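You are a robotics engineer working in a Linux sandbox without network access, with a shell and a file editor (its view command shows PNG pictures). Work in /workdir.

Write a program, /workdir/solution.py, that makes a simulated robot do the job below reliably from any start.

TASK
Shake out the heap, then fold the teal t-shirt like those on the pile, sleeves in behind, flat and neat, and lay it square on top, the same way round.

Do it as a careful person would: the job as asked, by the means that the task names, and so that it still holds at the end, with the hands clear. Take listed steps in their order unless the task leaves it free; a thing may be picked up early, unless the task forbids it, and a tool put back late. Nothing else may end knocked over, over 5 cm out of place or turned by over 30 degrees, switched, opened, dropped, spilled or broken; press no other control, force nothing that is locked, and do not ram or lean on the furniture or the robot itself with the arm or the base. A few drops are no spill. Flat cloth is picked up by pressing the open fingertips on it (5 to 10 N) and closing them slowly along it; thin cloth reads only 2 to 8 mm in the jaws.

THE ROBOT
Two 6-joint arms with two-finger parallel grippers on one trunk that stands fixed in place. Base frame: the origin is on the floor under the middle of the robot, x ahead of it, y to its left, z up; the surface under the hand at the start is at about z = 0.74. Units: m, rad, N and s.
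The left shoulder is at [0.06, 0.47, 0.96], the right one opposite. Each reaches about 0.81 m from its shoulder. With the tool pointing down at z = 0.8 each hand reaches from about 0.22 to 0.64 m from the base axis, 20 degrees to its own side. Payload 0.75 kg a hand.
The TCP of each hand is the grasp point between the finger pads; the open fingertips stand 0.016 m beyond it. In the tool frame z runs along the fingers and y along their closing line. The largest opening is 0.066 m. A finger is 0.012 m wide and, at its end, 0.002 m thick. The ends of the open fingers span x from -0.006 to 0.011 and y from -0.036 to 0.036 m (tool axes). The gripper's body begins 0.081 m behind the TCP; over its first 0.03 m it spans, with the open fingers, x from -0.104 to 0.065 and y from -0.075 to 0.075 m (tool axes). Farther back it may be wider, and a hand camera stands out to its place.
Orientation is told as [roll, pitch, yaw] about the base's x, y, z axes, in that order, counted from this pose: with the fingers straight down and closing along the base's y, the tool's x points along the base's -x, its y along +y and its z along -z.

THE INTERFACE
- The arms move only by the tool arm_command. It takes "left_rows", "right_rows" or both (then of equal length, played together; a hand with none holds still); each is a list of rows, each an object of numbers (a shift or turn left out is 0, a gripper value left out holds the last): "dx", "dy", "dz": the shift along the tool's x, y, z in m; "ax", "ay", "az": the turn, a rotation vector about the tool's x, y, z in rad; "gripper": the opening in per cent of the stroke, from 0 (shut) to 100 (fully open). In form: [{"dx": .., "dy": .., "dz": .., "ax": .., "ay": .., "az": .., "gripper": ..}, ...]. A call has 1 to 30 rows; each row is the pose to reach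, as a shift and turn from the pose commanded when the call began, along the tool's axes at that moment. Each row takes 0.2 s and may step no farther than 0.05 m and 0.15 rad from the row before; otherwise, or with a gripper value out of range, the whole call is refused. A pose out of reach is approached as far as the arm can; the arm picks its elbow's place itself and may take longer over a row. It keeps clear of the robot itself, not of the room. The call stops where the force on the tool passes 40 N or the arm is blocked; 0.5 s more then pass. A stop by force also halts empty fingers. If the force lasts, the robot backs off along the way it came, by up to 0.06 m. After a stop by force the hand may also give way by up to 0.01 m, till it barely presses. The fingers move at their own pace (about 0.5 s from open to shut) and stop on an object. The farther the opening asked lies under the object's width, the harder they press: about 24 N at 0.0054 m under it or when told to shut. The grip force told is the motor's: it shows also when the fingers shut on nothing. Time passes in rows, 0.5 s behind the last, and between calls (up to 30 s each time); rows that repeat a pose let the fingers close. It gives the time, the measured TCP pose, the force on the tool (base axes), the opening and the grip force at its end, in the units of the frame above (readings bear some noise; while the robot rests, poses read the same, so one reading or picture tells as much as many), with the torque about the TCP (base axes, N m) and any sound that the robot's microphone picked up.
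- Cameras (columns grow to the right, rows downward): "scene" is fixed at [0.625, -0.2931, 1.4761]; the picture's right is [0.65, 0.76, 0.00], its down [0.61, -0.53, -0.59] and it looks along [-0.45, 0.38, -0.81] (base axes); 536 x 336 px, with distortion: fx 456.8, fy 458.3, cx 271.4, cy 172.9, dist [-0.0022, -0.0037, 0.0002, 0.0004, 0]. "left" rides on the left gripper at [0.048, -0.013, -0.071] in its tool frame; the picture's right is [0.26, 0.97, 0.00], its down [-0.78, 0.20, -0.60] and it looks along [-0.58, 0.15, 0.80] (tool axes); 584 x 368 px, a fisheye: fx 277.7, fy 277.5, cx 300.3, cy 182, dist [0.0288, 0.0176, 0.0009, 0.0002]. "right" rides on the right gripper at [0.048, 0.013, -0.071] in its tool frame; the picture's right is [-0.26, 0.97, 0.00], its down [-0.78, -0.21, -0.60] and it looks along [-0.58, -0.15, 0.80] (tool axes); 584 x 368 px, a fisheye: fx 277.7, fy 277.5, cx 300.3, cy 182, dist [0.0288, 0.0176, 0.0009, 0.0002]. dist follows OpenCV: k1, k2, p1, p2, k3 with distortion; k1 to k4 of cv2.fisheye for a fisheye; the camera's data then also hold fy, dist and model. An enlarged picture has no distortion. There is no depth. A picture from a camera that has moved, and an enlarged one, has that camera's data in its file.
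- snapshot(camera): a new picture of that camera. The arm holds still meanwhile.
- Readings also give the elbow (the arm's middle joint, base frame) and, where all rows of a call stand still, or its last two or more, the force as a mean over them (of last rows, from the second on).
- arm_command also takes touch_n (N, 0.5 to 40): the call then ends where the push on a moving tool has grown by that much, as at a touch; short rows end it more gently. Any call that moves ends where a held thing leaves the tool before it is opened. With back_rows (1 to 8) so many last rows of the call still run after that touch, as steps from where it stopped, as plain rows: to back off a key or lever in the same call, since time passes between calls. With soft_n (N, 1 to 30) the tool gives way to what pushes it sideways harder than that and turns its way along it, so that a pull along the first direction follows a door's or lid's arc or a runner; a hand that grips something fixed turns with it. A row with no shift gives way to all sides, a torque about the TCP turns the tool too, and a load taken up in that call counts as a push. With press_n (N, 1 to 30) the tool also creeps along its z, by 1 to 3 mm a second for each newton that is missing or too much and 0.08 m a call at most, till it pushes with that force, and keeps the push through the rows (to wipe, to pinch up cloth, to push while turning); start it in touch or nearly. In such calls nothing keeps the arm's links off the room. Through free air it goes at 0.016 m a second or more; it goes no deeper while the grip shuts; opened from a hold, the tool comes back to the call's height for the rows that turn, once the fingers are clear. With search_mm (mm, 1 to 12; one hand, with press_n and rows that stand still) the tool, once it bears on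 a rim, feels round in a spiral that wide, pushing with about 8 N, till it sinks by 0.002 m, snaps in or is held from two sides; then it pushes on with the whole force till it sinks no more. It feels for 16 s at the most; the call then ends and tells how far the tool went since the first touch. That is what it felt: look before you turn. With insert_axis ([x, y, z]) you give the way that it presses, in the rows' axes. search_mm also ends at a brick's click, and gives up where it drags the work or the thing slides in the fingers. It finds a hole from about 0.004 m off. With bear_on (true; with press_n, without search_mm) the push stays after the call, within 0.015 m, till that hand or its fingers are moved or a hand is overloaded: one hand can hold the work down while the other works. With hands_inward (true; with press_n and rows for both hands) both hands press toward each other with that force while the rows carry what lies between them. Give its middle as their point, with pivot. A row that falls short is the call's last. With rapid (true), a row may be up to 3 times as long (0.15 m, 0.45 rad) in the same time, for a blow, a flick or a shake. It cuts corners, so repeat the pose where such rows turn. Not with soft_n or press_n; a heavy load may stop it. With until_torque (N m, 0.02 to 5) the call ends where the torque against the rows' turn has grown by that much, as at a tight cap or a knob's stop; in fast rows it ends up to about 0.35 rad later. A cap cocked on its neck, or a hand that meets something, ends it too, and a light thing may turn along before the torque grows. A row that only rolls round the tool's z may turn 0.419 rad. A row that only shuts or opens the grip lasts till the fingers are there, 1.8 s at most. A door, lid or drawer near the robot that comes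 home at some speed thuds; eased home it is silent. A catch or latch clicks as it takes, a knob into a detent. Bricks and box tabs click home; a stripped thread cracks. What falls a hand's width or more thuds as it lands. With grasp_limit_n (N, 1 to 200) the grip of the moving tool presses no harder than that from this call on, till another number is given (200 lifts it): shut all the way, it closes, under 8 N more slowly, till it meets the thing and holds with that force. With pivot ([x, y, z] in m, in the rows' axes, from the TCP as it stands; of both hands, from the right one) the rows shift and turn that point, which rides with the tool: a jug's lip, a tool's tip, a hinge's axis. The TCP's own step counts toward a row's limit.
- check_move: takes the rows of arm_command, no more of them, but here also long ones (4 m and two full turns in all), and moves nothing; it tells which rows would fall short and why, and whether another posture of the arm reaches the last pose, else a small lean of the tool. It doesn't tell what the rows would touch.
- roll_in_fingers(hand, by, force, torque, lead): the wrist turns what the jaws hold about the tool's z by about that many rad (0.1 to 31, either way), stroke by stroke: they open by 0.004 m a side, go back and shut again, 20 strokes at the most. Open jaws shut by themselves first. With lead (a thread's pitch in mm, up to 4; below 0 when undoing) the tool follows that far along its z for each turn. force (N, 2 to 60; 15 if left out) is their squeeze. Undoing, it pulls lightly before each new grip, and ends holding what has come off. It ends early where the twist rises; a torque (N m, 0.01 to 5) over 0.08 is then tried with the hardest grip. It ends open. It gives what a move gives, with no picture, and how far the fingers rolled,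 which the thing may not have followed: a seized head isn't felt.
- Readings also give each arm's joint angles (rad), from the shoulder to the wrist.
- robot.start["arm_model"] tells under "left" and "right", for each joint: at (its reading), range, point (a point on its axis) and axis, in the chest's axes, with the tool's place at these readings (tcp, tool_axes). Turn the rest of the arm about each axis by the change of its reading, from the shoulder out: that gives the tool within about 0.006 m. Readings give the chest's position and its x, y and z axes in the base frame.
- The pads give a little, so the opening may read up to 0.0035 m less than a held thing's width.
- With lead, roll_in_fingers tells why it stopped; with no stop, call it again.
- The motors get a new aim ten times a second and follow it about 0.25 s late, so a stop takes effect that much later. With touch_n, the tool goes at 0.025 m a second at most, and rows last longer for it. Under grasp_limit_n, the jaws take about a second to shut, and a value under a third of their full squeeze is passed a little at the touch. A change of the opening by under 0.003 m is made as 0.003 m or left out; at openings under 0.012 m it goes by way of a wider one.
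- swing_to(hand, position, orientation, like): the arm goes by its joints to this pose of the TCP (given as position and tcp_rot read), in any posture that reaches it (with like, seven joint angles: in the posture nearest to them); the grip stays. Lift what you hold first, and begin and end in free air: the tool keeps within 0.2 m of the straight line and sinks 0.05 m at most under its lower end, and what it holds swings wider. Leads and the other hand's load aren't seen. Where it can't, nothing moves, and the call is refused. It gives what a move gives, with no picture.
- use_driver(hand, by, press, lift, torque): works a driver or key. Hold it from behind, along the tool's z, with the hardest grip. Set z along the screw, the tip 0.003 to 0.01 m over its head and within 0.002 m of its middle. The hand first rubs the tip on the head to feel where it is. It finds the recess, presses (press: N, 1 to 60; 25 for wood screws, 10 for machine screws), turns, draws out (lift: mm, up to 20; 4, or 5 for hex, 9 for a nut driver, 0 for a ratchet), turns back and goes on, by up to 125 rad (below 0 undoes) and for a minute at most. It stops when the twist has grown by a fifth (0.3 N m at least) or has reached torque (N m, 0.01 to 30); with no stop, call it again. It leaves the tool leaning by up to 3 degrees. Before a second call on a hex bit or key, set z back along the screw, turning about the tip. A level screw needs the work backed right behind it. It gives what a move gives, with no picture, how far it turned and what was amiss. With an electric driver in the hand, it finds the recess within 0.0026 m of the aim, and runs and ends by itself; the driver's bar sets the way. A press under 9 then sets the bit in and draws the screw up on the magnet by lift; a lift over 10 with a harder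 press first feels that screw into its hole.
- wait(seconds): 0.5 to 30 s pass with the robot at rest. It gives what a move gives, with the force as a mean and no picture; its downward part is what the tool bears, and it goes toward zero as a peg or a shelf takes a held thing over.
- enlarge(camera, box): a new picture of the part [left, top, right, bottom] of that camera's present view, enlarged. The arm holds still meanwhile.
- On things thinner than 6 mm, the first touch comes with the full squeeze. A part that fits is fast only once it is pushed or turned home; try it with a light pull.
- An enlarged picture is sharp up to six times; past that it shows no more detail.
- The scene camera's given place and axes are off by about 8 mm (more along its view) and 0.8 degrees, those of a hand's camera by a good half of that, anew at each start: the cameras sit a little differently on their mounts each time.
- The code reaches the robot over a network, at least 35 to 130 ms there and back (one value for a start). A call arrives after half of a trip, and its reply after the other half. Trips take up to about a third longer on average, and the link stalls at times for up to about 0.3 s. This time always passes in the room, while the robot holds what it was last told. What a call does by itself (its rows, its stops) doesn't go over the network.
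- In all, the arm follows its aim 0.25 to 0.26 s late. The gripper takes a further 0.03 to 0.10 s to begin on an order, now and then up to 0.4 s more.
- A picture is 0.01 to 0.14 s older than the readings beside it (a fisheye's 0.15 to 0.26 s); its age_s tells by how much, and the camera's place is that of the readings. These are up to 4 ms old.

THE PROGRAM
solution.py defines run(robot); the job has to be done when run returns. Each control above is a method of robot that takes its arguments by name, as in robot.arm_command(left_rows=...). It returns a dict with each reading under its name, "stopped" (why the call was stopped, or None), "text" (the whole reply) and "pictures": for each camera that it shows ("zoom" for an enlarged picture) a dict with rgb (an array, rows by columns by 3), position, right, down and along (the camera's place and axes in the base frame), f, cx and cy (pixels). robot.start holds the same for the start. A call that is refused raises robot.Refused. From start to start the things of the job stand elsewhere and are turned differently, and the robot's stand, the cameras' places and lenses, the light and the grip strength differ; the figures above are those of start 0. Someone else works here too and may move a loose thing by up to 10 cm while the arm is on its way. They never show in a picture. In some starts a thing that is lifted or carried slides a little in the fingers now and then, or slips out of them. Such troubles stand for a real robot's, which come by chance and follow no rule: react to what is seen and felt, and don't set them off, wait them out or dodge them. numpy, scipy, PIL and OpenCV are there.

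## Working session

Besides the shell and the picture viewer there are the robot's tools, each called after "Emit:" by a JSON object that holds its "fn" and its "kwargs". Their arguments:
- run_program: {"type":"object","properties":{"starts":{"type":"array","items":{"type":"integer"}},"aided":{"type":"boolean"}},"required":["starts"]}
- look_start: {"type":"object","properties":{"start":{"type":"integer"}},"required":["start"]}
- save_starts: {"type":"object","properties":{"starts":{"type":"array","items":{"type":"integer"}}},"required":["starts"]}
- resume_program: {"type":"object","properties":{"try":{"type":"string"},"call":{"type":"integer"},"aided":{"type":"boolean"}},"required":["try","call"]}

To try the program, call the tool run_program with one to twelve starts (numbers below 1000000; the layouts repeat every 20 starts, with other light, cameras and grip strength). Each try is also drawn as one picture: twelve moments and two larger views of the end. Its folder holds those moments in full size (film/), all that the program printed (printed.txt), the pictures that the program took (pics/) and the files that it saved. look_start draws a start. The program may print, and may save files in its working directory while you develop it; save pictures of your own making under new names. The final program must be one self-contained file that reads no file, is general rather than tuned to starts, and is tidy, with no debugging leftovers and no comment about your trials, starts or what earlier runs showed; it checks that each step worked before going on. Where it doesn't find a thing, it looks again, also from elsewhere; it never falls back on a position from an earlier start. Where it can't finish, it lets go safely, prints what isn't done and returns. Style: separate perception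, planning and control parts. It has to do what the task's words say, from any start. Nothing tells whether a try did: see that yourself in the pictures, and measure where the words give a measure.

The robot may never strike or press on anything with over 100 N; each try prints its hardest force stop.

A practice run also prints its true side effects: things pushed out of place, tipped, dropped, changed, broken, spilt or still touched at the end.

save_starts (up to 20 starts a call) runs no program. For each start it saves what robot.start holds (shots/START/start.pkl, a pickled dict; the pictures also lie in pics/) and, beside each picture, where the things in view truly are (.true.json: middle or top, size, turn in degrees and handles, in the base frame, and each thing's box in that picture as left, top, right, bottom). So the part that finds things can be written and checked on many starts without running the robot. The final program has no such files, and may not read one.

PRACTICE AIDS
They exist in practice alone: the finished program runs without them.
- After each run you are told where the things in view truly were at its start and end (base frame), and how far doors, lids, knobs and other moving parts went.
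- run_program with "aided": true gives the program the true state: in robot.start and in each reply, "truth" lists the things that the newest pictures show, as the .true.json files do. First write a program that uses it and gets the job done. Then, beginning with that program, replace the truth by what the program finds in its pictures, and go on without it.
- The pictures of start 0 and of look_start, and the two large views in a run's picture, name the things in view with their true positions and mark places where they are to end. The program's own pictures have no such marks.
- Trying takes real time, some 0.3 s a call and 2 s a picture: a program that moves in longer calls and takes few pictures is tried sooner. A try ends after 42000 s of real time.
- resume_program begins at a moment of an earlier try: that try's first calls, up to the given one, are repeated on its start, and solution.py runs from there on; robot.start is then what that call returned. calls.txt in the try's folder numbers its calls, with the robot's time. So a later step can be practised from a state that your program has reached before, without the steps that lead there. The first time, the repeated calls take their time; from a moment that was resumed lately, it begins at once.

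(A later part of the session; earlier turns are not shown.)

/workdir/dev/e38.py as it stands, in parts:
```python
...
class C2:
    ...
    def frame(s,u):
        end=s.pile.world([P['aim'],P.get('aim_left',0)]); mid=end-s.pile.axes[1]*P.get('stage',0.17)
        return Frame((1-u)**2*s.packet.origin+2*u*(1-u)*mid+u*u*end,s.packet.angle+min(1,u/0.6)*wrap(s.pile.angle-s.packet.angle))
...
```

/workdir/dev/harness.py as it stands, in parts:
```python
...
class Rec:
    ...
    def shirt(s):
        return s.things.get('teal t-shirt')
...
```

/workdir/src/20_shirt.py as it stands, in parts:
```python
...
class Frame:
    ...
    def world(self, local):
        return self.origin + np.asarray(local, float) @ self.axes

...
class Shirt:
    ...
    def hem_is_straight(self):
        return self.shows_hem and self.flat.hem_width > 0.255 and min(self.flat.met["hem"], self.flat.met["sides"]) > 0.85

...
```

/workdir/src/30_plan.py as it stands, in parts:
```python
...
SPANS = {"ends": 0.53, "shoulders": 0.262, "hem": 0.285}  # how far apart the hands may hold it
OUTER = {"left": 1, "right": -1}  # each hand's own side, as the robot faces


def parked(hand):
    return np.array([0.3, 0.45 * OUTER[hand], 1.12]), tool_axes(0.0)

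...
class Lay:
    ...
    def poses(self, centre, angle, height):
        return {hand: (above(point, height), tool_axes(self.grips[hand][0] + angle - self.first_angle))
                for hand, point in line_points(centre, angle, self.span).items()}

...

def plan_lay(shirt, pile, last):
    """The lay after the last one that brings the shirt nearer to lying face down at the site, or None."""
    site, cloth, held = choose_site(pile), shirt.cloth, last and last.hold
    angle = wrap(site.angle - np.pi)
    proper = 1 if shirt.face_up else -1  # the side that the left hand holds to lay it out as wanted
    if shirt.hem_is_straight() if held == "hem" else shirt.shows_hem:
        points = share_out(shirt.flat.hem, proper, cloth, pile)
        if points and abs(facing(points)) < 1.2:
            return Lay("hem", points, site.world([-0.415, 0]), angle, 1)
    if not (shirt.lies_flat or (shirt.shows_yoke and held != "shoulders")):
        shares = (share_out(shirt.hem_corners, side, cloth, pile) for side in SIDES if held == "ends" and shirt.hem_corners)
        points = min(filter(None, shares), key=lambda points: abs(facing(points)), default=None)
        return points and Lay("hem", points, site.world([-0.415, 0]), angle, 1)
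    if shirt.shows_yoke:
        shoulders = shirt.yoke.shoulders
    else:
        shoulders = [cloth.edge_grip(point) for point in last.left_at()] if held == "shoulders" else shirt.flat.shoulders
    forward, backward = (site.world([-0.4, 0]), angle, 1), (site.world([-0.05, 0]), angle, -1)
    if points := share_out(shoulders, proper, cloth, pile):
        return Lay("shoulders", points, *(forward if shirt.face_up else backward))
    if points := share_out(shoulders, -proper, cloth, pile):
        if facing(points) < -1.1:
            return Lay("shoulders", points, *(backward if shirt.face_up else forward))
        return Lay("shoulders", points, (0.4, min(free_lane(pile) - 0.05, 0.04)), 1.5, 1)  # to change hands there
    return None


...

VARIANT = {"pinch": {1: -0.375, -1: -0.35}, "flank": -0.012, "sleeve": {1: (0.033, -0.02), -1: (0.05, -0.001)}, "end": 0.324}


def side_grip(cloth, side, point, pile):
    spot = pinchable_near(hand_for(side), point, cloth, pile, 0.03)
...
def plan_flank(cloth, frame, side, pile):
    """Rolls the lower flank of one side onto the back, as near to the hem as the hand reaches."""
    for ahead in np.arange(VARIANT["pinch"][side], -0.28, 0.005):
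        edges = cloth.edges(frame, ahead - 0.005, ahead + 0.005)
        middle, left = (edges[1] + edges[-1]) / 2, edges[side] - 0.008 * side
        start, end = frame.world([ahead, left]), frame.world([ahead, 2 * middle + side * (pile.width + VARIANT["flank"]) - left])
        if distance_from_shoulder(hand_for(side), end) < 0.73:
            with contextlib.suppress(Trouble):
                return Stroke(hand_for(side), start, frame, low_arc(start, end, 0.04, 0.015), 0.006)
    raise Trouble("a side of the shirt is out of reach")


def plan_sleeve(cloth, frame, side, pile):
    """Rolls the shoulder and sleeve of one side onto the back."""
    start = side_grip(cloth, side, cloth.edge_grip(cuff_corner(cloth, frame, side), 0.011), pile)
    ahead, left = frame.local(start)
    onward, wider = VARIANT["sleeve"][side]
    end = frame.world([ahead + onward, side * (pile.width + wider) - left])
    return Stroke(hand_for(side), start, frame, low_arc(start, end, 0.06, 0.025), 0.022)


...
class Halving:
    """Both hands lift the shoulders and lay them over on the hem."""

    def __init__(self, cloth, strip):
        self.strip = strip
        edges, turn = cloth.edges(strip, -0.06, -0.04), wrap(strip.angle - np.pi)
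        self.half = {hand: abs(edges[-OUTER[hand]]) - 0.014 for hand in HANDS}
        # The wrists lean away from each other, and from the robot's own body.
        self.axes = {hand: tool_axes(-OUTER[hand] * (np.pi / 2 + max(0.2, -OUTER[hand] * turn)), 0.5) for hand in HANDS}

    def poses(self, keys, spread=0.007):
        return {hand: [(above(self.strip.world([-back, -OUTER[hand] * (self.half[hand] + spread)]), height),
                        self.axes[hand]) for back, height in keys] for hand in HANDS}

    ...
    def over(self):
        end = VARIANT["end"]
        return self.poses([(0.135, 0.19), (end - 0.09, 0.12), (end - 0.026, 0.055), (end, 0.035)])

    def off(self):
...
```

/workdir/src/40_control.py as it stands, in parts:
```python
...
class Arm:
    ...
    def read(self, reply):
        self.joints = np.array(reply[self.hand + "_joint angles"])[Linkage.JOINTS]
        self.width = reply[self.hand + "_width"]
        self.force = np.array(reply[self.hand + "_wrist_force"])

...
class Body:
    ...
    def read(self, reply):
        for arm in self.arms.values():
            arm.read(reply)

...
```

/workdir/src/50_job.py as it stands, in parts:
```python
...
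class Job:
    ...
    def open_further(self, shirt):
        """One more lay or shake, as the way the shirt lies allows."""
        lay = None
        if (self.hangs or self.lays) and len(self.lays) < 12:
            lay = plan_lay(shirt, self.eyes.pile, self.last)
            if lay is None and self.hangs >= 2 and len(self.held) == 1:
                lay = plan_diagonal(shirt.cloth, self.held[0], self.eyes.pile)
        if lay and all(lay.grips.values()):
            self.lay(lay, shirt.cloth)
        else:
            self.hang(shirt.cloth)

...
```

```bash
cd /workdir && cat src/10_kin.py src/15_vision.py; cat dev/b.sh dev/v53.py; ls dev
```

```text
import contextlib
import itertools

import cv2
import numpy as np
from scipy import ndimage
from scipy.optimize import least_squares
from scipy.spatial.transform import Rotation

TABLE_Z = 0.74
HANDS = ("left", "right")


class Trouble(Exception):
    """A step did not work out."""


# ======================================================================================
# Geometry and kinematics
# ======================================================================================

TOOL_DOWN = np.diag([-1.0, 1.0, -1.0])
TIP = 0.016  # the fingertips stand this far beyond the TCP
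UP = np.array([0.0, 0.0, 1.0])


def unit(v):
    v = np.asarray(v, float)
    return v / max(np.linalg.norm(v), 1e-12)


def heading(v):
    return float(np.arctan2(v[1], v[0]))


def direction(angle):
    return np.array([np.cos(angle), np.sin(angle)])


def normal(v):
    """The plane vector v turned a quarter turn to the left."""
    return np.array([-v[1], v[0]])


def wrap(angle, period=2 * np.pi):
    return (angle + period / 2) % period - period / 2


def above(xy, height):
    return np.array([xy[0], xy[1], TABLE_Z + height])


def rot_y(a):
    c, s = np.cos(a), np.sin(a)
    return np.array([[c, 0, s], [0, 1, 0], [-s, 0, c]])


def rot_z(a):
    c, s = np.cos(a), np.sin(a)
    return np.array([[c, -s, 0], [s, c, 0], [0, 0, 1]])


def rot_about(vector):
    return cv2.Rodrigues(np.asarray(vector, float))[0]


def rot_vector(matrix):
    return Rotation.from_matrix(matrix).as_rotvec()


def tool_axes(yaw, lean=0.0):
    """Fingers down, leaning toward the heading yaw, closing level and across it."""
    return rot_z(yaw) @ rot_y(-lean) @ TOOL_DOWN


class Linkage:
    """Kinematics of one arm. A pose is the place of the fingertips and the tool axes."""

    UPPER, CRANK, FOREARM, HAND = 0.3, 0.06, 0.3, 0.1997 + TIP
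    JOINTS = [0, 1, 3, 4, 5, 6]  # the readings that belong to real joints
    LOW = np.array([-2.9, -1.7, 0.5, -2.6, 0.12, -2.95])
    HIGH = np.array([2.9, 1.19, 3.0, 2.6, 2.08, 2.95])

    def __init__(self, hand):
        self.sense = -1.0 if hand == "left" else 1.0
        self.shoulder = np.array([0.06, -0.47 * self.sense, 0.96])

    def frames(self, q):
        """Elbow, wrist, fingertips and tool axes at the joint angles q."""
        upper = rot_z(self.sense * q[0]) @ rot_y(q[1])
        elbow = self.shoulder + upper @ [self.CRANK, 0, self.UPPER]
        fore = upper @ rot_y(q[2])
        wrist = elbow + fore[:, 2] * self.FOREARM
        axes = fore @ rot_z(self.sense * q[3]) @ rot_y(q[4]) @ rot_z(self.sense * q[5])
        return elbow, wrist, wrist + axes[:, 2] * self.HAND, axes

    def forward(self, q):
        return self.frames(q)[2:]

    def inverse(self, position, axes):
        w = position - axes[:, 2] * self.HAND - self.shoulder
        upper, crank = np.hypot(self.UPPER, self.CRANK), np.arctan2(self.CRANK, self.UPPER)
        cosine = (w @ w - upper ** 2 - self.FOREARM ** 2) / (2 * upper * self.FOREARM)
        bend = np.arccos(np.clip(cosine, -1, 1))
        rise = np.arctan2(np.hypot(w[0], w[1]), w[2]) - np.arctan2(
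            self.FOREARM * np.sin(bend), upper + self.FOREARM * np.cos(bend))
        yaw = heading(w)
        m = (rot_z(yaw) @ rot_y(rise + bend)).T @ axes
        return np.array([self.sense * yaw, rise - crank, bend + crank,
                         self.sense * np.arctan2(m[1, 2], m[0, 2]),
                         np.arccos(np.clip(m[2, 2], -1, 1)),
                         self.sense * np.arctan2(m[2, 1], -m[2, 0])])

    def reaches(self, position, axes):
        q = self.inverse(position, axes)
        return bool(np.all(q > self.LOW) and np.all(q < self.HIGH))

    def lean_to_reach(self, position, axes):
        """The tool axes, leaned away from the shoulder just as far as the position needs."""
        least_bend = self.LOW[2] + np.interp(position[2] - TABLE_Z, [0.1, 0.3], [0.0, 0.35])

        def stretched(candidate):
            q = self.inverse(position, candidate)
            return q[2] < least_bend or q[1] > self.HIGH[1] or q[4] > self.HIGH[4]

        if not stretched(axes):
            return axes
        outward = unit(position - self.shoulder)
        turn = unit(np.cross(axes[:, 2], outward)) * np.arccos(axes[:, 2] @ outward)
        low, high = 0.0, next((share for share in np.arange(0.1, 0.95, 0.1)
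                               if not stretched(rot_about(turn * share) @ axes)), 0.7)
        for _ in range(8):
            middle = (low + high) / 2
            low, high = (middle, high) if stretched(rot_about(turn * middle) @ axes) else (low, middle)
        return rot_about(turn * high) @ axes

    def give(self, point):
        """How far the fingertips at this point of the table yield to each newton from below."""
        return 0.0042 * float(np.sum((point - self.shoulder[:2]) ** 2))

    def sag(self, q):
        """How far the soft shoulder and elbow yield to the weight of the arm."""
        elbow, wrist, tip, _ = self.frames(q)
        outward = np.append(direction(self.sense * q[0]), 0)
        levers = np.array([(self.shoulder + elbow) / 2, (elbow + wrist) / 2,
                           wrist + 0.417 * (tip - wrist)]) @ outward
        weights = np.array([7.8, 5.9, 7.4])
        at_shoulder = weights @ (levers - self.shoulder @ outward)
        at_elbow = weights[1:] @ (levers[1:] - elbow @ outward)
        return np.array([0, 0.0034 * at_shoulder, 0.0022 * at_elbow, 0, 0, 0])


LINKAGE = {hand: Linkage(hand) for hand in HANDS}


# ======================================================================================
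# Perception: cameras and their calibration
# ======================================================================================

class Grid:
    """A plan of the table as a picture: rows run toward the robot, columns to its right."""

    def __init__(self, x_range, y_range, step):
        self.corner, self.step = np.array([x_range[1], y_range[1]]), step
        rows, columns = (np.arange(round((b - a) / step)) for a, b in (x_range, y_range))
        self.xy = (self.corner - step * np.stack(np.meshgrid(rows, columns, indexing="ij"), -1))
        self.shape = self.xy.shape[:2]

    def cells(self, xy):
        return (self.corner - np.asarray(xy)) / self.step

    def points(self, cells):
        return self.corner - np.asarray(cells) * self.step

    def sample(self, values, xy, order=1):
        cells = np.moveaxis(self.cells(xy), -1, 0)
        return ndimage.map_coordinates(values, cells, order=order, mode="nearest")

    def fill(self, polygon):
        mask = np.zeros(self.shape, np.uint8)
        cv2.fillPoly(mask, [np.round(self.cells(polygon)[:, ::-1] * 16).astype(np.int32)], 1, shift=4)
        return mask > 0

    def outline(self, mask):
        contours = cv2.findContours(mask.astype(np.uint8), cv2.RETR_EXTERNAL, cv2.CHAIN_APPROX_NONE)[0]
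        return self.points(max(contours, key=cv2.contourArea)[:, 0, ::-1])

    def disc(self, radius):
        size = 2 * max(1, round(radius / self.step)) + 1
        return cv2.getStructuringElement(cv2.MORPH_ELLIPSE, (size, size))

    def morph(self, mask, operation, radius):
        return cv2.morphologyEx(mask.astype(np.uint8), operation, self.disc(radius)) > 0

    def area(self, mask):
        return float(np.sum(mask)) * self.step ** 2


class View:
    """A picture of a hand camera with the place it was taken from."""

    def __init__(self, hand, joints, picture):
        self.hand, self.joints, self.rgb = hand, joints, np.array(picture["rgb"], np.uint8)
        self.focal = np.array([picture["f"], picture.get("fy", picture["f"])])
        self.centre = np.array([picture["cx"], picture["cy"]])
        self.fisheye = picture.get("model") == "fisheye"
        self.distortion = np.array(picture["dist"][:4]) if self.fisheye else None
        u, _, v = np.linalg.svd(np.stack([picture[k] for k in ("right", "down", "along")], 1))
        self.position, self.axes = np.array(picture["position"]), u @ v
        tip, tool = LINKAGE[hand].forward(joints)
        self.in_tool = tool.T @ (self.position - tip), tool.T @ self.axes
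        self.clear = np.ones(self.rgb.shape[:2], np.uint8)  # 0 where the fingers hide the room

    def place(self, offsets, mount):
        tip, tool = LINKAGE[self.hand].forward(self.joints + offsets)
        self.position = tip + tool @ (self.in_tool[0] + mount[3:])
        self.axes = tool @ rot_about(mount[:3]) @ self.in_tool[1]

    def spread(self, angle):
        return 1 + angle ** 2 * np.polyval(self.distortion[::-1], angle ** 2)

    def project(self, points):
        local = ((points - self.position) @ self.axes).astype(np.float32)
        off_axis = np.hypot(local[..., 0], local[..., 1]) + 1e-9
        angle = np.minimum(np.arctan2(off_axis, local[..., 2]), 1.45)
        radius = angle * self.spread(angle) if self.fisheye else np.tan(angle)
        return (local[..., :2] * (radius / off_axis)[..., None] * self.focal + self.centre).astype(np.float32)

    def rays(self, pixels):
        """Directions of the pixels in the camera's own axes."""
        flat = (np.asarray(pixels, float) - self.centre) / self.focal
        radius = np.linalg.norm(flat, axis=-1) + 1e-12
        angle = np.arctan(radius)
        for _ in range(8 if self.fisheye else 0):
            angle = radius / self.spread(angle)
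        return np.concatenate([flat * (np.sin(angle) / radius)[..., None], np.cos(angle)[..., None]], -1)

    def box_around(self, points):
        """The part of the picture that shows the points: left, top, right, bottom."""
        pixels, size = self.project(points), self.rgb.shape[1::-1]
        return [int(v) for corner in (pixels.min(0), pixels.max(0)) for v in np.clip(corner, 0, size)]

    def share_clear(self, other):
        """Takes over what the fingers hide from another picture taken at the same place."""
        pixels = np.dstack(np.meshgrid(*map(np.arange, self.rgb.shape[1::-1])))
        there = other.project(self.position + self.rays(pixels) @ self.axes.T)
        self.clear = cv2.remap(other.clear, there, None, cv2.INTER_NEAREST)
        self.clear[[0, 1, -2, -1]] = self.clear[:, [0, 1, -2, -1]] = 0

    def plan(self, grid, height):
        """The picture laid on a level above the table: its colours and detail (pixels a metre)."""
        points = np.dstack([grid.xy, np.full(grid.shape, TABLE_Z + height)])
        pixels = self.project(points)
        seen = cv2.remap(self.clear, pixels, None, cv2.INTER_NEAREST)
        sight = points - self.position
        detail = seen * self.focal[0] * -sight[..., 2] / np.sum(sight ** 2, -1)
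        return cv2.remap(self.rgb, pixels, None, cv2.INTER_CUBIC), detail.astype(np.float32)


def clear_of_fingers(views):
    """The pixels that the open fingers leave free: those that are bright in many of the views."""
    brightness = np.percentile([view.rgb.max(-1) for view in views], 70, axis=0)
    bright = (brightness > 0.5 * np.percentile(brightness, 85)).astype(np.uint8)
    bright = cv2.morphologyEx(bright, cv2.MORPH_OPEN, np.ones((5, 5), np.uint8))
    labels = ndimage.label(bright)[0]
    largest = labels == np.argmax(np.bincount(labels[labels > 0]))
    return cv2.erode(ndimage.binary_fill_holes(largest).astype(np.uint8), np.ones((7, 7), np.uint8),
                     borderValue=0)


class Texture:
    """The fine markings of the table and of what lies on it, as one view shows them from above."""

    GRID = Grid((0.2, 1.1), (-0.7, 0.7), 0.002)
    HALF = 10  # half the side of a patch, in cells

    def __init__(self, view):
        self.view = view
        colours, detail = view.plan(self.GRID, 0.0)
        seen = (detail > 150).astype(np.float32)
        shades = np.log(colours.astype(np.float32) + 12)
        mean = cv2.GaussianBlur(shades * seen[..., None], (0, 0), 6) / (
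            cv2.GaussianBlur(seen, (0, 0), 6)[..., None] + 1e-3)
        self.relief = ((cv2.GaussianBlur(shades, (0, 0), 1.2) - mean) * seen[..., None]).astype(np.float16)
        side = 2 * self.HALF + 1
        self.inside = cv2.erode(seen.astype(np.uint8), np.ones((side, side), np.uint8), borderValue=0)
        grey = self.relief.astype(np.float32).sum(-1)
        strengths = np.sort(cv2.cornerEigenValsAndVecs(grey, 9, 3)[..., :2], -1)
        distinct = (strengths[..., 0] > 0.12 * strengths[..., 1]) & (strengths[..., 0] > 1e-4)
        marks = cv2.goodFeaturesToTrack(grey, 70, 5e-4, 12, blockSize=9,
                                        mask=self.inside * distinct.astype(np.uint8))
        self.marks = [] if marks is None else marks[:, 0].astype(int)
        wood = is_wood(colours).astype(np.float32)
        self.on_wood = cv2.blur(wood, (side, side)) > 0.7

    def ray(self, cell):
        return self.view.rays(self.view.project(above(self.GRID.points(cell), 0.0)))

    def matches(self, other, reach):
        """For marks found again in the other view: both rays, and whether the mark is on the table."""
        half, found = self.HALF, []
        for x, y in self.marks:
            left, top = max(0, x - reach - half), max(0, y - reach - half)
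            window = np.s_[top:y + reach + half + 1, left:x + reach + half + 1]
            inside = other.inside[window][half:-half, half:-half]
            if not inside.any():
                continue
            patch = self.relief[y - half:y + half + 1, x - half:x + half + 1]
            score = inside * cv2.matchTemplate(other.relief[window].astype(np.float32),
                                               patch.astype(np.float32), cv2.TM_CCOEFF_NORMED)
            _, best, _, (i, j) = cv2.minMaxLoc(score)
            if best < 0.75 or min(i, j) < 1 or inside[j - 1:j + 2, i - 1:i + 2].sum() < 9:
                continue
            fine = [(c - a) / (2 * (2 * b - a - c) + 1e-6)
                    for a, b, c in (score[j - 1:j + 2, i], score[j, i - 1:i + 2])]
            score[max(0, j - 5):j + 6, max(0, i - 5):i + 6] = 0
            if score.max() < best - 0.1:
                cell = [top + half + j + fine[0], left + half + i + fine[1]]
                found.append([*self.ray([y, x]), *other.ray(cell), self.on_wood[y, x]])
        return found


def common_marks(views, reach):
    """Rows of two view numbers, the rays of one mark in both, and whether it is on the table."""
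    textures = [Texture(view) for view in views]
    return np.array([[i, j, *match] for j, b in enumerate(textures) for i, a in enumerate(textures[:j])
                     for match in a.matches(b, reach)])


def calibrate(views):
    """Joint offsets and camera mount of each arm that make the views agree, and the share that do."""
    spread = np.tile([0.012, 0.012, 0.012, 0.04, 0.025, 0.04] + [0.005] * 3 + [0.004] * 3, 2)

    def split(values):
        return {hand: (part[:6], part[6:]) for hand, part in zip(HANDS, values.reshape(2, 12))}

    def disagreement(values):
        errors = split(values)
        for view in views:
            view.place(*errors[view.hand])
        positions = np.array([view.position for view in views])
        axes = np.array([view.axes for view in views])
        spots, slopes, ranges = [], [], []
        for index, rays in ((pairs[:, 0], matches[:, :3]), (pairs[:, 1], matches[:, 3:6])):
            sight = np.einsum("nij,nj->ni", axes[index], rays)
            length = (TABLE_Z - positions[index, 2]) / sight[:, 2]
            spots.append(positions[index, :2] + sight[:, :2] * length[:, None])
            slopes.append(sight[:, :2] / sight[:, 2:])
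            ranges.append(-length / sight[:, 2])
        gap = (spots[0] - spots[1]) * (2 * views[0].focal[0] / (ranges[0] + ranges[1]))[:, None]
        parallax = slopes[0] - slopes[1]
        parallax /= np.linalg.norm(parallax, axis=1, keepdims=True) + 1e-9
        return np.array([gap[:, 0] * parallax[:, 1] - gap[:, 1] * parallax[:, 0],
                         np.sum(gap * parallax, 1) * matches[:, 6]])

    values = np.zeros(24)
    for reach, tolerances in ((45, (12, 6, 3, 2)), (14, (2, 1, 0.7))):
        found = common_marks(views, reach)
        if len(found) < 40:
            return split(values), 0.0
        pairs, matches = found[:, :2].astype(int), found[:, 2:]
        for tolerance in np.repeat(tolerances, 3):
            weights = 1 / np.sqrt(tolerance ** 2 + np.sum(disagreement(values) ** 2, 0))
            values = least_squares(lambda v: np.append(disagreement(v) * weights, v / spread),
                                   values, x_scale=spread, max_nfev=3).x
        agreeing = np.mean(np.hypot(*disagreement(values)) < 2)
    return split(values), float(agreeing)


def is_teal(rgb):
    red, green, blue = np.moveaxis(rgb.astype(np.float32), -1, 0)
    return np.minimum(green, 1.15 * blue) > 1.25 * red + 3


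def is_wood(rgb):
    red, green, blue = np.moveaxis(rgb.astype(np.float32), -1, 0)
    return (red > 1.22 * blue) & (green > 0.68 * red) & (red > 0.92 * green) & (red > 50)
#!/bin/bash
cd /workdir; cat src/[0-9]*.py dev/harness.py dev/hook.py $1 > solution.py; python3 -m py_compile solution.py && echo built
def vary(n):
    Job.SLACKS=(0.0,); LIMIT[0]=55*60
    VARIANT['sleeve']=[{1:(0.035,-0.022),-1:(0.05,-0.002)},{1:(0.05,-0.022),-1:(0.07,-0.002)},{1:(0.035,-0.03),-1:(0.055,-0.018)}][n%3]
after.py
all.py
b.sh
base0.py
cal1.py
choose_cal.py
choose_views.py
dry.py
e.py
e1.py
e37.py
e38.py
e43.py
fin.py
fm.pkl
harness.py
hm.py
hm2.py
hmap.py
hook.py
kin.py
ld.py
lib1.py
mock.py
mon.sh
mont.py
need.py
need2.py
p37.py
p38.py
p43.py
pk.py
place.py
q.py
sag.py
seq.py
sheet.py
show.sh
sides.py
sides2.py
st.py
sum.sh
v35.py
v36.py
v51.py
v52.py
v53.py
viz.py
widths.py
xs.py
```

```bash
cd /workdir && cat dev/harness.py dev/hook.py dev/sum.sh; echo ------; cat dev/mock.py; echo -----; cat dev/all.py; cat dev/place.py
```

```text
# ---- development harness ----
import os, pickle, time, json, traceback
np.set_printoptions(precision=3, suppress=True, linewidth=200)
class Rec:
    def __init__(s, robot, n0=0):
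        s._r=robot; s.start=robot.start; s.Refused=robot.Refused; s.n=n0; s.f=open('log.txt','w'); s.clock=0; s.t0=time.time(); s.truth=robot.start.get('truth'); s.pf=open('log.pkl','wb'); s.things={}
    def __getattr__(s,name):
        def f(**k):
            t=time.time(); o=getattr(s._r,name)(**k); s.n+=1; s.clock=o.get('clock',s.clock)
            if o.get('truth'):
                s.truth=o['truth']; s.things.update({x['name']+(str(x['centre'][2]>0.76) if x['name'].startswith('folded') else ''):x for x in s.truth if 'shirt' in x['name']})
            hs=[h for h in HANDS if h+'_rows' in k]
            line=f"{s.n} {name} t={s.clock} real={time.time()-t:.0f} "+' '.join(f"{a}={v}" for a,v in k.items() if 'rows' not in a)+(f" STOP={o['stopped']}" if o.get('stopped') else '')
            for h in hs: line+=f" | {h[0]} n={len(k[h+'_rows'])} {o[h+'_position']} F={o[h+'_wrist_force']} w={o[h+'_width']}"
            extra=[l for l in o['text'].split('\n') if not l.startswith(('clock','left_','right_','chest','left joints','right joints','taken'))]
            s.f.write(line+' '+' ; '.join(extra)+'\n'); s.f.flush()
            pickle.dump((s.n,name,k,{a:v for a,v in o.items() if a not in('pictures','text')}),s.pf); s.pf.flush()
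            return o
        return f
    def note(s,*a): s.f.write('  # '+' '.join(str(x) for x in a)+'\n'); s.f.flush()
    def shirt(s):
        return s.things.get('teal t-shirt')
def checkpoint(obj,body):
    r=body.robot; body.robot=None
    pickle.dump({'arms':{h:{k:v for k,v in a.__dict__.items() if k!='linkage'} for h,a in body.arms.items()},'obj':obj,'tip':True},open(f'state_{r.n}.pkl','wb')); body.robot=r; r.note('checkpoint',r.n)
def restore(robot,run,n):
    d=pickle.load(open(f'/workdir/runs/{run}/state_{n}.pkl','rb')); body=Body.__new__(Body); body.robot=Rec(robot,n); body.arms={h:Arm(h) for h in HANDS}
    for h in HANDS: body.arms[h].__dict__.update(d['arms'][h])
    if not d.get('tip'):
        for a in body.arms.values(): a.command,a.goal=[(p+TIP*R[:,2],R) for p,R in (a.command,a.goal)]
    return body,d['obj']
DG=Grid((0.14,0.94),(-0.68,0.52),0.002)
def mosaic(views,grid=DG,height=0.004):
    acc=0;w=0
    for v in views:
        c,d=v.plan(grid,height); d=(d/300)**4; acc=acc+c*d[...,None]; w=w+d
    return (acc/np.maximum(w,1e-9)[...,None]).astype(np.uint8)
def draw(rgb,grid=DG,pts=(),lines=(),text=''):
    im=np.ascontiguousarray(rgb[...,::-1])
    for x in np.arange(-1,1.2,0.1):
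        r,c=np.round(grid.cells([x,x])).astype(int)
        if 0<=r<im.shape[0]: im[r,::8]=255; cv2.putText(im,'%.1f'%x,(0,r),0,0.35,(0,255,255))
        if 0<=c<im.shape[1]: im[::8,c]=255; cv2.putText(im,'%.1f'%x,(c,10),0,0.35,(0,255,255))
    for L,col in lines: cv2.polylines(im,[np.round(grid.cells(np.array(L)[:,:2])[:,::-1]).astype(np.int32)],True,col,1)
    for p,col in pts: cv2.circle(im,tuple(int(v) for v in grid.cells(np.array(p[:2]))[::-1]),4,col,1 if col!=(0,0,255) else 2)
    cv2.putText(im,text,(25,im.shape[0]-8),0,0.5,(255,255,255)); return im
def truth_pts(r):
    t=r.shirt()
    return [] if not t else [(p,c) for p,c in zip(t['own_corners']+[t['neck']],[(0,255,0),(0,255,0),(255,0,255),(255,0,255),(0,255,255)])]
def save_views(r,views,tag,**k):
    pickle.dump(([v.__dict__ for v in views],r.truth),open(f'views_{r.n:03d}_{tag}.pkl','wb'))
    cv2.imwrite(f'top_{r.n:03d}_{tag}.jpg',draw(mosaic(views),pts=truth_pts(r)+k.get('pts',[]),lines=k.get('lines',()),text=f'{r.n} {tag}'))
def load_views(path):
    D=pickle.load(open(path,'rb')); return mk_views(D[0]),D[1]
def mk_views(L):
    out=[]
    for d in L: v=View.__new__(View); v.__dict__.update(d); out.append(v)
    return out
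def load_look(path):
    L,t,x=pickle.load(open(path,'rb')); V=mk_views(L); p=Block.__new__(Block); p.__dict__.update(x['pile']); lo,hi=x['outline'].min(0)-0.025,x['outline'].max(0)+0.025
    c=find_cloth(V,Grid((lo[0],hi[0]),(lo[1],hi[1]),0.001),x['height'],None if x['on_pile'] else p); x['wide']=mk_views(x['wide'])
    return V,c,p,next((a for a in t if a['name']=='teal t-shirt'),None),x
def enhance(rgb,s=12,k=5):
    g=np.log(rgb[...,1].astype(np.float32)+rgb[...,2]+8); m=is_teal(rgb).astype(np.float32)
    mean=cv2.GaussianBlur(g*m,(0,0),s)/(cv2.GaussianBlur(m,(0,0),s)+1e-3)
    e=np.clip(128+255*k*(g-mean)*0.5,0,255).astype(np.uint8)
    return np.where(m[...,None]>0,e[...,None],rgb)


# ---- development hooks ----
import resource
JOB=[None]
def _wrap(cls,name,before=None,after=None):
    f=getattr(cls,name)
    def g(self,*a,**k):
        def safe(h,*x):
            try: h and h(self,*x,**k)
            except OutOfTime: raise
            except Exception: R().note('HOOKFAIL',traceback.format_exc())
        safe(before,*a); o=f(self,*a,**k); safe(after,o,*a)
        return o
    setattr(cls,name,g)
def R(): return JOB[0].body.robot
def r3(x): return np.round(np.array(x,float),3).tolist()
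def save_state():
    j=JOB[0]; r=j.body.robot
    pickle.dump({'arms':{h:{k:v for k,v in a.__dict__.items() if k!='linkage'} for h,a in j.body.arms.items()},'clear':j.eyes.clear,'pile':j.eyes.pile and j.eyes.pile.__dict__,
        'job':{k:(v.__dict__ if k in('last','home') and v else v) for k,v in j.__dict__.items() if k not in('body','eyes','hands')},'keep':{k:v for k,v in KEEP.items() if k!='F'}},open(f'state_{r.n}.pkl','wb'))
KEEP={}
def load_job(robot,run,n):
    d=pickle.load(open(f'/workdir/runs/{run}/state_{n}.pkl','rb')); j=Job.__new__(Job); b=j.body=Body.__new__(Body); b.robot=Rec(robot,n); b.arms={h:Arm(h) for h in HANDS}
    for h in HANDS: b.arms[h].__dict__.update(d['arms'][h])
    j.eyes,j.hands=Eyes(b),Hands(b); j.eyes.clear=d['clear']; j.eyes.pile=Block.__new__(Block); j.eyes.pile.__dict__.update(d['pile']); j.__dict__.update(d['job']); KEEP.update(d['keep']); JOB[0]=j
    if j.__dict__.get('last'): l=Lay.__new__(Lay); l.__dict__.update(j.last); j.last=l
    if j.__dict__.get('home'): l=Block.__new__(Block); l.__dict__.update(j.home); j.home=l
    return j
def _closeup(self,o,views,outline,height,pile=None):
    r=R(); V,c=o; t=r.shirt() or {}; p=self.pile
    pickle.dump(([v.__dict__ for v in V],list(r.things.values()),dict(wide=[v.__dict__ for v in views],outline=outline,height=height,pile=p.__dict__,on_pile=pile is None)),open(f'views_{r.n:03d}.pkl','wb'))
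    r.note('LOOK',r.n,'area',c and round(c.area,4),'pile',r3([*p.origin,np.degrees(p.angle),p.length,p.width,p.height]),'truth',[t.get(k) for k in('lies_open','top_z','neck')],[(x['centre'][:2],x['yaw']) for k,x in r.things.items() if k.startswith('folded')],'rss',resource.getrusage(0).ru_maxrss//1024)
    save_state()
_wrap(Eyes,'close_up',after=_closeup)
_wrap(Eyes,'calibrate',after=lambda s,o:R().note('CAL',o,[r3(a.offsets) for a in s.body.arms.values()]))
_wrap(Shirt,'__init__',after=lambda s,o,*a:JOB[0] and R().note('SHIRT flat',s.lies_flat,'hem',s.shows_hem,'yoke',s.shows_yoke,'up',s.face_up,'smooth',s.is_smooth(),'sleeves',r3([s.sleeve_out(k) for k in SIDES]),'score',round(s.yoke.score,2),r3(list(s.yoke.terms.values())),r3(s.yoke.origin),'met',r3(list(s.flat.met.values())),round(s.flat.seams,2),round(s.flat.hem_width,3),r3([*s.flat.origin,s.flat.angle]),'hemc',s.hem_corners and r3(s.hem_corners)))
_wrap(Strip,'__init__',after=lambda s,o,*a:JOB[0] and R().note('STRIP',{k:r3(list(v.values())) for k,v in s.edges.items()},r3(list(s.widths.values())),round(s.length,3)))
_wrap(Hands,'take',before=lambda s,l,m:R().note('LAY',l.hold,{h:r3(p) for h,p in l.points.items()},r3([l.first_angle,l.angle,l.lead,*l.centre]),r3([g[0] for g in l.grips.values()])))
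_wrap(Hands,'lay_out',after=lambda s,o,l:R().note('span',round(l.span,3)))
_wrap(Hands,'take_tip',before=lambda s,p,m:R().note('HANG',r3(p)))
_wrap(Hands,'lead',before=lambda s,L,m:R().note('STROKE',*[(l.hand,r3(l.start),r3(l.end),max(h for _,h in l.waypoints)) for l in L]))
_wrap(Packet,'__init__',after=lambda s,o,*a:JOB[0] and R().note('PACKET',r3([*s.origin,np.degrees(s.angle),s.length,s.width]),'fill',r3(s.fill),'out',r3(s.sticks_out),'print',r3(s.print_offset),'collar',r3([s.collar,s.collar_offset]),'crease',round(1e4*s.creases,1),'wmax',r3(np.ptp(s.local(s.cloth.outline)[:,1])),'overhang',r3(s.overhang(JOB[0].eyes.pile))))
_wrap(Hands,'halve',before=lambda s,l,m:R().note('HALVE',l.half))
_wrap(Hands,'clamp',before=lambda s,c:R().note('CLAMP',r3([*c.toward.values(),c.hang]),[r3(c.held[h]) for h in HANDS],c.in_reach()))
_wrap(Hands,'push',before=lambda s,p:R().note('PUSH',p.hand,r3(p.axes[:,2]),r3(p.start),r3(p.end),r3(p.shift)))
_wrap(Hands,'pinch',after=lambda s,o,g,*a:R().note('pinched',[(r3(s.body.arms[h].tip()),r3(s.body.arms[h].force),s.body.arms[h].width) for h in g]))
_wrap(Hands,'let_go',before=lambda s:R().note('TROUBLE',traceback.format_exc().strip().split('\n')[-1]))
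_wrap(Job,'__init__',after=lambda s,o,r:JOB.__setitem__(0,s))
_wrap(Hands,'clamp',after=lambda s,o,c:R().note('clamped',o,[a.width for a in s.body.arms.values()]))
_wrap(Job,'fold_sides',before=lambda s,sh:KEEP.update(flat=(sh.flat.origin,sh.flat.angle)))
_wrap(Packet,'faults',after=lambda s,o,*a,**k:R().note('FAULTS',o))
_wrap(Job,'attempt',before=lambda s,*a:R().note('ATTEMPT',a))
_wrap(Hands,'take_off',before=lambda s,*a:R().note('TAKEOFF'))
_calibrate=calibrate
def calibrate(v):
    o=_calibrate(v); R().note('agreeing',round(o[1],3)); return o
class OutOfTime(Exception): pass
LIMIT=[55*60]
def _limit(s,*a):
    if time.time()-R().t0>LIMIT[0]: raise OutOfTime()
_wrap(Job,'open_further',before=_limit)
def vary(n): pass
_run=run
def run(robot):
    r=Rec(robot); vary(int(os.getcwd().split('start')[-1].split('_')[0]))
    try: _run(r)
    except OutOfTime: r.note('OUT OF TIME')
    except Exception: r.note('CRASH',traceback.format_exc()); raise SystemExit('crash: '+traceback.format_exc().strip().split('\n')[-1])
    r.note('END',r.clock,list(r.things.values()))
#!/bin/bash
cd /workdir; for d in runs/$1_start*; do echo -n "== ${d##*start} "; grep -E '# (LAY|HANG|TROUBLE|STRIP|PACKET|PUSH|END|OUT|FAULTS|ATTEMPT|TAKEOFF|clamped|CRASH)' $d/log.txt | sed 's/  # //; s/STRIP {.*}/STRIP/; s/<run_path>.Trouble: //' | awk -v all=$2 '{ if($1=="LAY") s=substr($2,1,1); else if($1=="HANG") s="H"; else if($1=="END") s=$1" "$2; else if($1=="PUSH") s="P"; else if ($1=="ATTEMPT") {s="A"; skip=0} else if($1=="PACKET") { if(skip&&!all) next; s="\n   "$0; skip=1} else { s=$0; if($1=="clamped") skip=0 }; printf "%s ", s} END{print ""}'; done
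------
exec(open('/workdir/dev/ld.py').read())
PILES=[]
for s in range(20):
    for cam in ('scene','left'):
        P=[x for x in json.load(open(glob.glob(f'/workdir/shots/{s}/pics/*{cam}*.true.json')[0]))['things'] if x['name'].startswith('folded')]
        if P: break
    p=max(P,key=lambda x:x['centre'][2]); a=np.radians(p['yaw']+90); PILES.append(Block(np.array(p['centre'][:2])-0.004*direction(a),a,0.213,0.176,0.036))
class Mock:
    Refused=RuntimeError
    def __init__(s):
        s.cmd={h:LINKAGE[h].forward(Eyes.OVERLOOK[h]) for h in HANDS}; s.w={h:0.066 for h in HANDS}; s.bad=[]; s.t=0; s.start=s.reply(); s.tag=''
    def true(s,h):
        q=LINKAGE[h].inverse(*s.cmd[h]); return q+LINKAGE[h].sag(q)
    def reply(s):
        o={'stopped':None,'text':''}
        for h in HANDS:
            o[h+'_joint angles']=np.insert(s.true(h),2,0); o[h+'_width']=max(s.w[h],0.005); o[h+'_wrist_force']=[0,0,max(0,(0.742-LINKAGE[h].forward(s.true(h))[0][2])/LINKAGE[h].give(s.cmd[h][0][:2]))]
        return o
    def arm_command(s,**k):
        H=[h for h in HANDS if h+'_rows' in k]; o=dict(s.cmd); n=len(k[H[0]+'_rows']); s.t+=0.2*n+0.6
        for i in range(2 if 'touch_n' in k else n):
            for h in H:
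                r=k[h+'_rows'][i]; p,R=o[h]; R2=R@rot_about([r.get(a,0.) for a in('ax','ay','az')]); q0=s.true(h)
                s.cmd[h]=(p-TIP*R[:,2]+R@[r.get(a,0.) for a in('dx','dy','dz')]+TIP*R2[:,2],R2)
                if 'gripper' in r: s.w[h]=r['gripper']*STROKE/100
                q=LINKAGE[h].inverse(*s.cmd[h]); miss=np.linalg.norm(LINKAGE[h].forward(q)[0]-s.cmd[h][0])
                if miss>0.002 or np.any(q<Linkage.LOW-[0.2,0,0.3,0.1,0.1,0.1]) or np.any(q>Linkage.HIGH+0.06): s.bad.append((s.tag,h,'reach',s.cmd[h][0].round(3),q.round(2),round(miss,3)))
                if np.abs(s.true(h)-q0).max()>(0.9 if k.get('rapid') else 0.5): s.bad.append((s.tag,h,'jump',s.cmd[h][0].round(3),(s.true(h)-q0).round(2)))
            F={h:LINKAGE[h].frames(s.true(h)) for h in HANDS}
            S={h:np.vstack([np.linspace(F[h][0],F[h][1],8),np.linspace(F[h][1],F[h][2]-0.1*F[h][3][:,2],4)]) for h in HANDS}
            d=np.linalg.norm(S['left'][:,None]-S['right'][None],axis=-1).min()
            if d<0.15: s.bad.append((s.tag,'both','near',round(d,3)))
        return s.reply()
def poly_cloth(P,step=0.002):
    g=Grid((P[:,0].min()-0.03,P[:,0].max()+0.03),(P[:,1].min()-0.03,P[:,1].max()+0.03),step); m=g.fill(P); return Cloth(g,m,m)
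def sym(P): P=np.array(P); return np.vstack([P,P[::-1]*[1,-1]])
FLAT=sym(list(NECKLINE)+[[-0.046,0.132],[-0.075,0.18],[-0.185,0.195],[-0.185,0.155],[-0.43,0.14]])
STRIP=sym(list(NECKLINE)+[[-0.03,0.09],[-0.22,0.098],[-0.43,0.085]])
class S: pass
def fake_shirt(frame,up,hem=True):
    s=S(); s.cloth=poly_cloth(frame.world(FLAT)); s.face_up=up; s.shows_hem=hem; s.lies_flat=s.shows_yoke=True; s.flat=s.yoke=frame
    frame.hem=[frame.world([-0.414,0.12*k]) for k in SIDES]; frame.shoulders=[frame.world([-0.055,0.118*k]) for k in SIDES]; return s
def trial(tag,f):
    m=Mock(); m.tag=tag; b=Body(m); H=Hands(b); f(H); b.travel({h:LINKAGE[h].forward(Eyes.OVERLOOK[h]) for h in HANDS})
    seen=set()
    for x in m.bad:
        if x[1:3] not in seen: seen.add(x[1:3]); print('   BAD',sum(y[1:3]==x[1:3] for y in m.bad),*x)
    return m.t
FLAT=sym(list(NECKLINE)+[[-0.046,0.132],*CUFF,[-0.181,0.15],[-0.43,0.14]])
TRAILED=sym(list(NECKLINE)+[[-0.03,0.07],[-0.06,0.08],[-0.09,0.135],[-0.17,0.11],[-0.3,0.145],[-0.43,0.14]])
if __name__=='__main__':
  for i,pile in enumerate(PILES):
    t0=time.time(); site=choose_site(pile); sh=fake_shirt(Frame(site.origin-[0.005,0],site.angle),False); T=0; m=sh.cloth.centre
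    for plan in (plan_trail,plan_sleeve,plan_flank):
        for side in SIDES:
            r=plan(sh.cloth,sh.flat,side,pile); T+=trial(plan.__name__,lambda H:H.roll(r,m))
    v=sh.flat.local(r.start)[0]
    T+=trial('pull',lambda H:H.pull([plan_pull(poly_cloth(sh.flat.world(TRAILED)),sh.flat,side,pile) for side in SIDES],m))
    T+=trial('hang',lambda H:(H.take_tip([np.array([0.47,-0.16])],m),H.hang_out()))
    sc=poly_cloth(site.world(STRIP)); st=Strip(sc,site); T+=trial('halve',lambda H:H.halve(Halving(sc,st),m))
    pk=Block(site.world([-0.26,0]),site.angle-np.pi,0.22,0.185); pk.cloth=poly_cloth(pk.corners()); c=Carry(pk,pile); T+=trial('carry',lambda H:(H.clamp(c),H.carry(c)))
    l=plan_lay(sh,pile,None); T+=trial('hem',lambda H:(H.take(l,m),H.lay_out(l)))
    print(i,pile.origin,round(np.degrees(pile.angle)),'site',site.origin,round(np.degrees(wrap(site.angle-np.pi))),'room',round(pile.clearance(sh.cloth.outline).min(),3),'flank',round(v,3),l.hold,'left',round((1-c.share)*np.linalg.norm(pile.origin-pk.origin),3),c.edges['right'],round(c.toward['right'],2),c.last_tilt['right'],c.first_tilt['left'],round(T),round(time.time()-t0,1))
-----
# every attempt of a batch: strip, packet on the table, on the pile (left and right camera)
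exec(open('/workdir/dev/ld.py').read())
rows=[]
def tile(V,F,h,xr,w,text,k=0,pile=None):
    G=Grid(xr,(-w,w),(xr[1]-xr[0])/210); L=G.xy.copy(); G2=Grid(xr,(-w,w),G.step); G2.xy=F.world(L)
    im=np.ascontiguousarray((255*(V[k].plan(G2,h)[0]/255.)**0.75).astype(np.uint8)[...,::-1])
    if pile is not None: cv2.polylines(im,[np.round(G.cells(F.local(pile))[:,::-1]).astype(np.int32)],True,(0,255,255),1)
    cv2.putText(im,text,(2,12),0,0.45,(0,0,255)); return im
for d in sorted(glob.glob(f'/workdir/runs/{sys.argv[1]}_start*')):
    s=d.split('start')[-1]; A=[]
    if len(sys.argv)>2 and s not in sys.argv[2:]: continue
    for l in open(d+'/log.txt'):
        if '# LOOK' in l: look=int(l.split()[2])
        if '# STRIP' in l: A.append({'strip':look})
        if '# ATTEMPT' in l and A: A[-1]['done']=1
        if '# PACKET' in l and A and 'done' not in A[-1]:
            if 'C' in A[-1]: A[-1]['final']=look
            else: A[-1].setdefault('packet',look)
        if '# clamped True' in l: A[-1]['C']=1
    for i,a in enumerate(A):
        V,c,p,t,x=load_look(f"{d}/views_{a['strip']:03d}.pkl"); st=Strip(c,Frame(*pickle.load(open(f"{d}/state_{a['strip']}.pkl",'rb'))['keep']['flat']))
        row=[tile(V,Frame(st.world([-0.21,0]),st.angle+np.pi),0.008,(-0.23,0.23),0.125,f'{s}/{i}',1)]
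        for k,cams in (('packet',[1]),('final',[0,1])):
            for cam in cams:
                if k in a:
                    V,c,p,t,x=load_look(f"{d}/views_{a[k]:03d}.pkl"); row.append(tile(V,c.as_block(p.axes[0]),x['height'],(-0.145,0.145),0.135,'',cam))
                else: row.append(np.zeros((210,196,3),np.uint8))
        rows.append(np.hstack(row))
if len(rows)%2: rows.append(rows[0]*0)
cv2.imwrite('/workdir/m.png',np.vstack([np.hstack(rows[i:i+2]) for i in range(0,len(rows),2)]))
exec(open('/workdir/dev/ld.py').read())
mm=lambda v:np.round(1000*np.array(v)).astype(int).tolist(); S=[]
for d in sorted(sum([glob.glob(f'/workdir/runs/{r}_start*') for r in sys.argv[1:]],[])):
    s=d.split('start')[-1]; look=None; C=None
    for l in open(d+'/log.txt'):
        if '# clamped True' in l: C=look
        if '# LOOK' in l:
            look=int(l.split()[2])
            if C:
                T0=pickle.load(open(f'{d}/views_{C:03d}.pkl','rb')); T1=pickle.load(open(f'{d}/views_{look:03d}.pkl','rb')); C=None
                top=max((x for x in T0[1] if x['name'].startswith('folded')),key=lambda x:x['centre'][2]); F=Frame(top['centre'][:2],np.radians(top['yaw']+90))
                t0,t=[next(x for x in T[1] if x['name']=='teal t-shirt') for T in (T0,T1)]
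                if t['top_z']<0.8: continue
                K=F.local(np.array(t['corners'])[:,:2]); K=np.array([K[np.argmax(K@w)] for w in ([1,1],[1,-1],[-1,-1],[-1,1])]); n=F.local(t['neck'][:2]); p=T0[2]['pile']
                K0=np.array(t0['corners'])[:,:2]; L0=np.linalg.norm(K0[np.argsort(K0[:,0])[:2]].mean(0)-t0['neck'][:2]); L1=np.linalg.norm(K[2:].mean(0)-n)
                row=[*K.ravel(),*n,*F.local(t['centre'][:2]),np.degrees(heading(K[0]+K[1]-K[2]-K[3]))/1000,np.degrees(heading(K[3]-K[2])-np.pi/2)/1000,*F.local(p['origin']),np.degrees(wrap(p['angle']-F.angle))/1000,L0,L1,t['top_z']-0.782]; S.append(row)
                print(s,*['%5d'%v for v in mm(row)])
print('   FLx FLy FRx FRy BRx BRy BLx BLy neckx necky cx cy axis foldang seenx seeny seenang L0 L1 thick'); print('mn',*['%5d'%v for v in mm(np.mean(S,0))]); print('sd',*['%5d'%v for v in mm(np.std(S,0))])
```

```bash
cd /workdir && mkdir -p old/v055 && cp src/*.py old/v055/ && python3 - <<'E'
import re
p='src/30_plan.py'; s=open(p).read()
s=s.replace('''VARIANT = {"pinch": {1: -0.375, -1: -0.35}, "flank": -0.012, "sleeve": {1: (0.033, -0.02), -1: (0.05, -0.001)}, "end": 0.324}


''','')
s=s.replace('''OUTER = {"left": 1, "right": -1}  # each hand's own side, as the robot faces
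''','''OUTER = {"left": 1, "right": -1}  # each hand's own side, as the robot faces
FLANK_GRIP = {1: -0.375, -1: -0.35}  # where along the shirt each flank is taken
FLANK_PAST = 0.012  # how far past its mirror image a flank is led, as cloth springs back
CUFF_PAST = {1: (0.033, 0.02), -1: (0.05, 0.001)}  # the same for each cuff: toward the collar, and across
''')
s=s.replace('np.arange(VARIANT["pinch"][side], -0.28, 0.005)','np.arange(FLANK_GRIP[side], -0.28, 0.005)')
s=s.replace('''        start, end = frame.world([ahead, left]), frame.world([ahead, 2 * middle + side * (pile.width + VARIANT["flank"]) - left])
''','''        start, end = frame.world([[ahead, left], [ahead, 2 * middle + side * (pile.width - FLANK_PAST) - left]])
''')
s=s.replace('''    onward, wider = VARIANT["sleeve"][side]
    end = frame.world([ahead + onward, side * (pile.width + wider) - left])
''','''    onward, across = CUFF_PAST[side]
    end = frame.world([ahead + onward, side * (pile.width - across) - left])
''')
s=s.replace('''    """Both hands lift the shoulders and lay them over on the hem."""
''','''    """Both hands lift the shoulders and lay them over on the hem."""

    END = 0.324  # how far from the collar's first place the hands let go
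''')
s=s.replace('''        end = VARIANT["end"]
        return self.poses([(0.135, 0.19), (end - 0.09, 0.12), (end - 0.026, 0.055), (end, 0.035)])
''','''        return self.poses([(0.135, 0.19), (self.END - 0.09, 0.12), (self.END - 0.026, 0.055), (self.END, 0.035)])
''')
s=s.replace('''        end = VARIANT["end"]
        return self.poses([(end + 0.003, 0.032), (end + 0.025, 0.03), (end + 0.03, 0.09)])
''','''        return self.poses([(self.END + 0.003, 0.032), (self.END + 0.025, 0.03), (self.END + 0.03, 0.09)])
''')
s=s.replace('''def plan_lay(shirt, pile, last):
    """The lay after the last one that brings the shirt nearer to lying face down at the site, or None."""
''','''def plan_lay(shirt, pile, last, repeated):
    """The lay after the last one that brings the shirt nearer to lying face down at the site, or None.

    repeated tells that the last lay was the second in a row with its hold.
    """
''')
s=s.replace('''    if shirt.hem_is_straight() if held == "hem" else shirt.shows_hem:''','''    if (shirt.hem_is_straight() and not repeated) if held == "hem" else shirt.shows_hem:''')
open(p,'w').write(s)
p='src/50_job.py'; s=open(p).read()
s=s.replace('''plan_lay(shirt, self.eyes.pile, self.last)''','''plan_lay(shirt, self.eyes.pile, self.last, self.lays[-2:-1] == self.lays[-1:])''')
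open(p,'w').write(s)
E
grep -n VARIANT src/*.py; awk 'length>120{print FILENAME": "FNR": "length}' src/*.py; cat dev/need.py; cat dev/ld.py
```

```text
src/20_shirt.py: 164: 123
src/20_shirt.py: 345: 122
src/30_plan.py: 73: 123
src/30_plan.py: 119: 121
src/30_plan.py: 166: 124
src/30_plan.py: 172: 121
src/30_plan.py: 218: 124
src/30_plan.py: 381: 124
src/30_plan.py: 400: 124
src/30_plan.py: 409: 128
src/45_hands.py: 90: 121
src/45_hands.py: 107: 127
src/45_hands.py: 228: 127
src/45_hands.py: 279: 121
src/50_job.py: 63: 122
exec(open('/workdir/dev/mock.py').read().split('if __name__')[0])
for i,pile in enumerate(PILES):
    site=choose_site(pile); site=Frame(site.world([-0.02,0]),site.angle); t0=time.time()
    pk=Block(site.world([-0.26,0]),site.angle+np.pi,0.215,0.2); pk.cloth=poly_cloth(pk.corners()); P=[]; m=pile
    try:
        while p:=plan_push(pk,m): P.append(p); m=p.moved
    except Trouble: print(i,'none'); continue
    B=[]; b=m
    while p:=plan_push_back(b,pile.origin): B.append(p); b=p.moved
    c=Carry(pk,m); tip,ax=c.jaws('left',0,0,0.008)
    print(i,pile.origin,round(np.degrees(pile.angle)),pile.local(m.origin),len(P),len(B),b.origin-pile.origin,'zone',round(m.clearance(tip[:2]+0.11*-unit(ax[:2,2])),3),round(time.time()-t0,1))
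    trial('carry',lambda H:(H.clamp(c),H.carry(c)))
    for p in P+B: trial('push',lambda H:H.push(p))
    q=pile.placed(pile.origin); q.height=0.058
    trial('off',lambda H:H.take_off(q))
import sys,glob
src=''.join(open(f).read() for f in sorted(glob.glob('/workdir/src/[0-9]*.py')))+open('/workdir/dev/harness.py').read()
exec(compile(src,'all','exec'))
```

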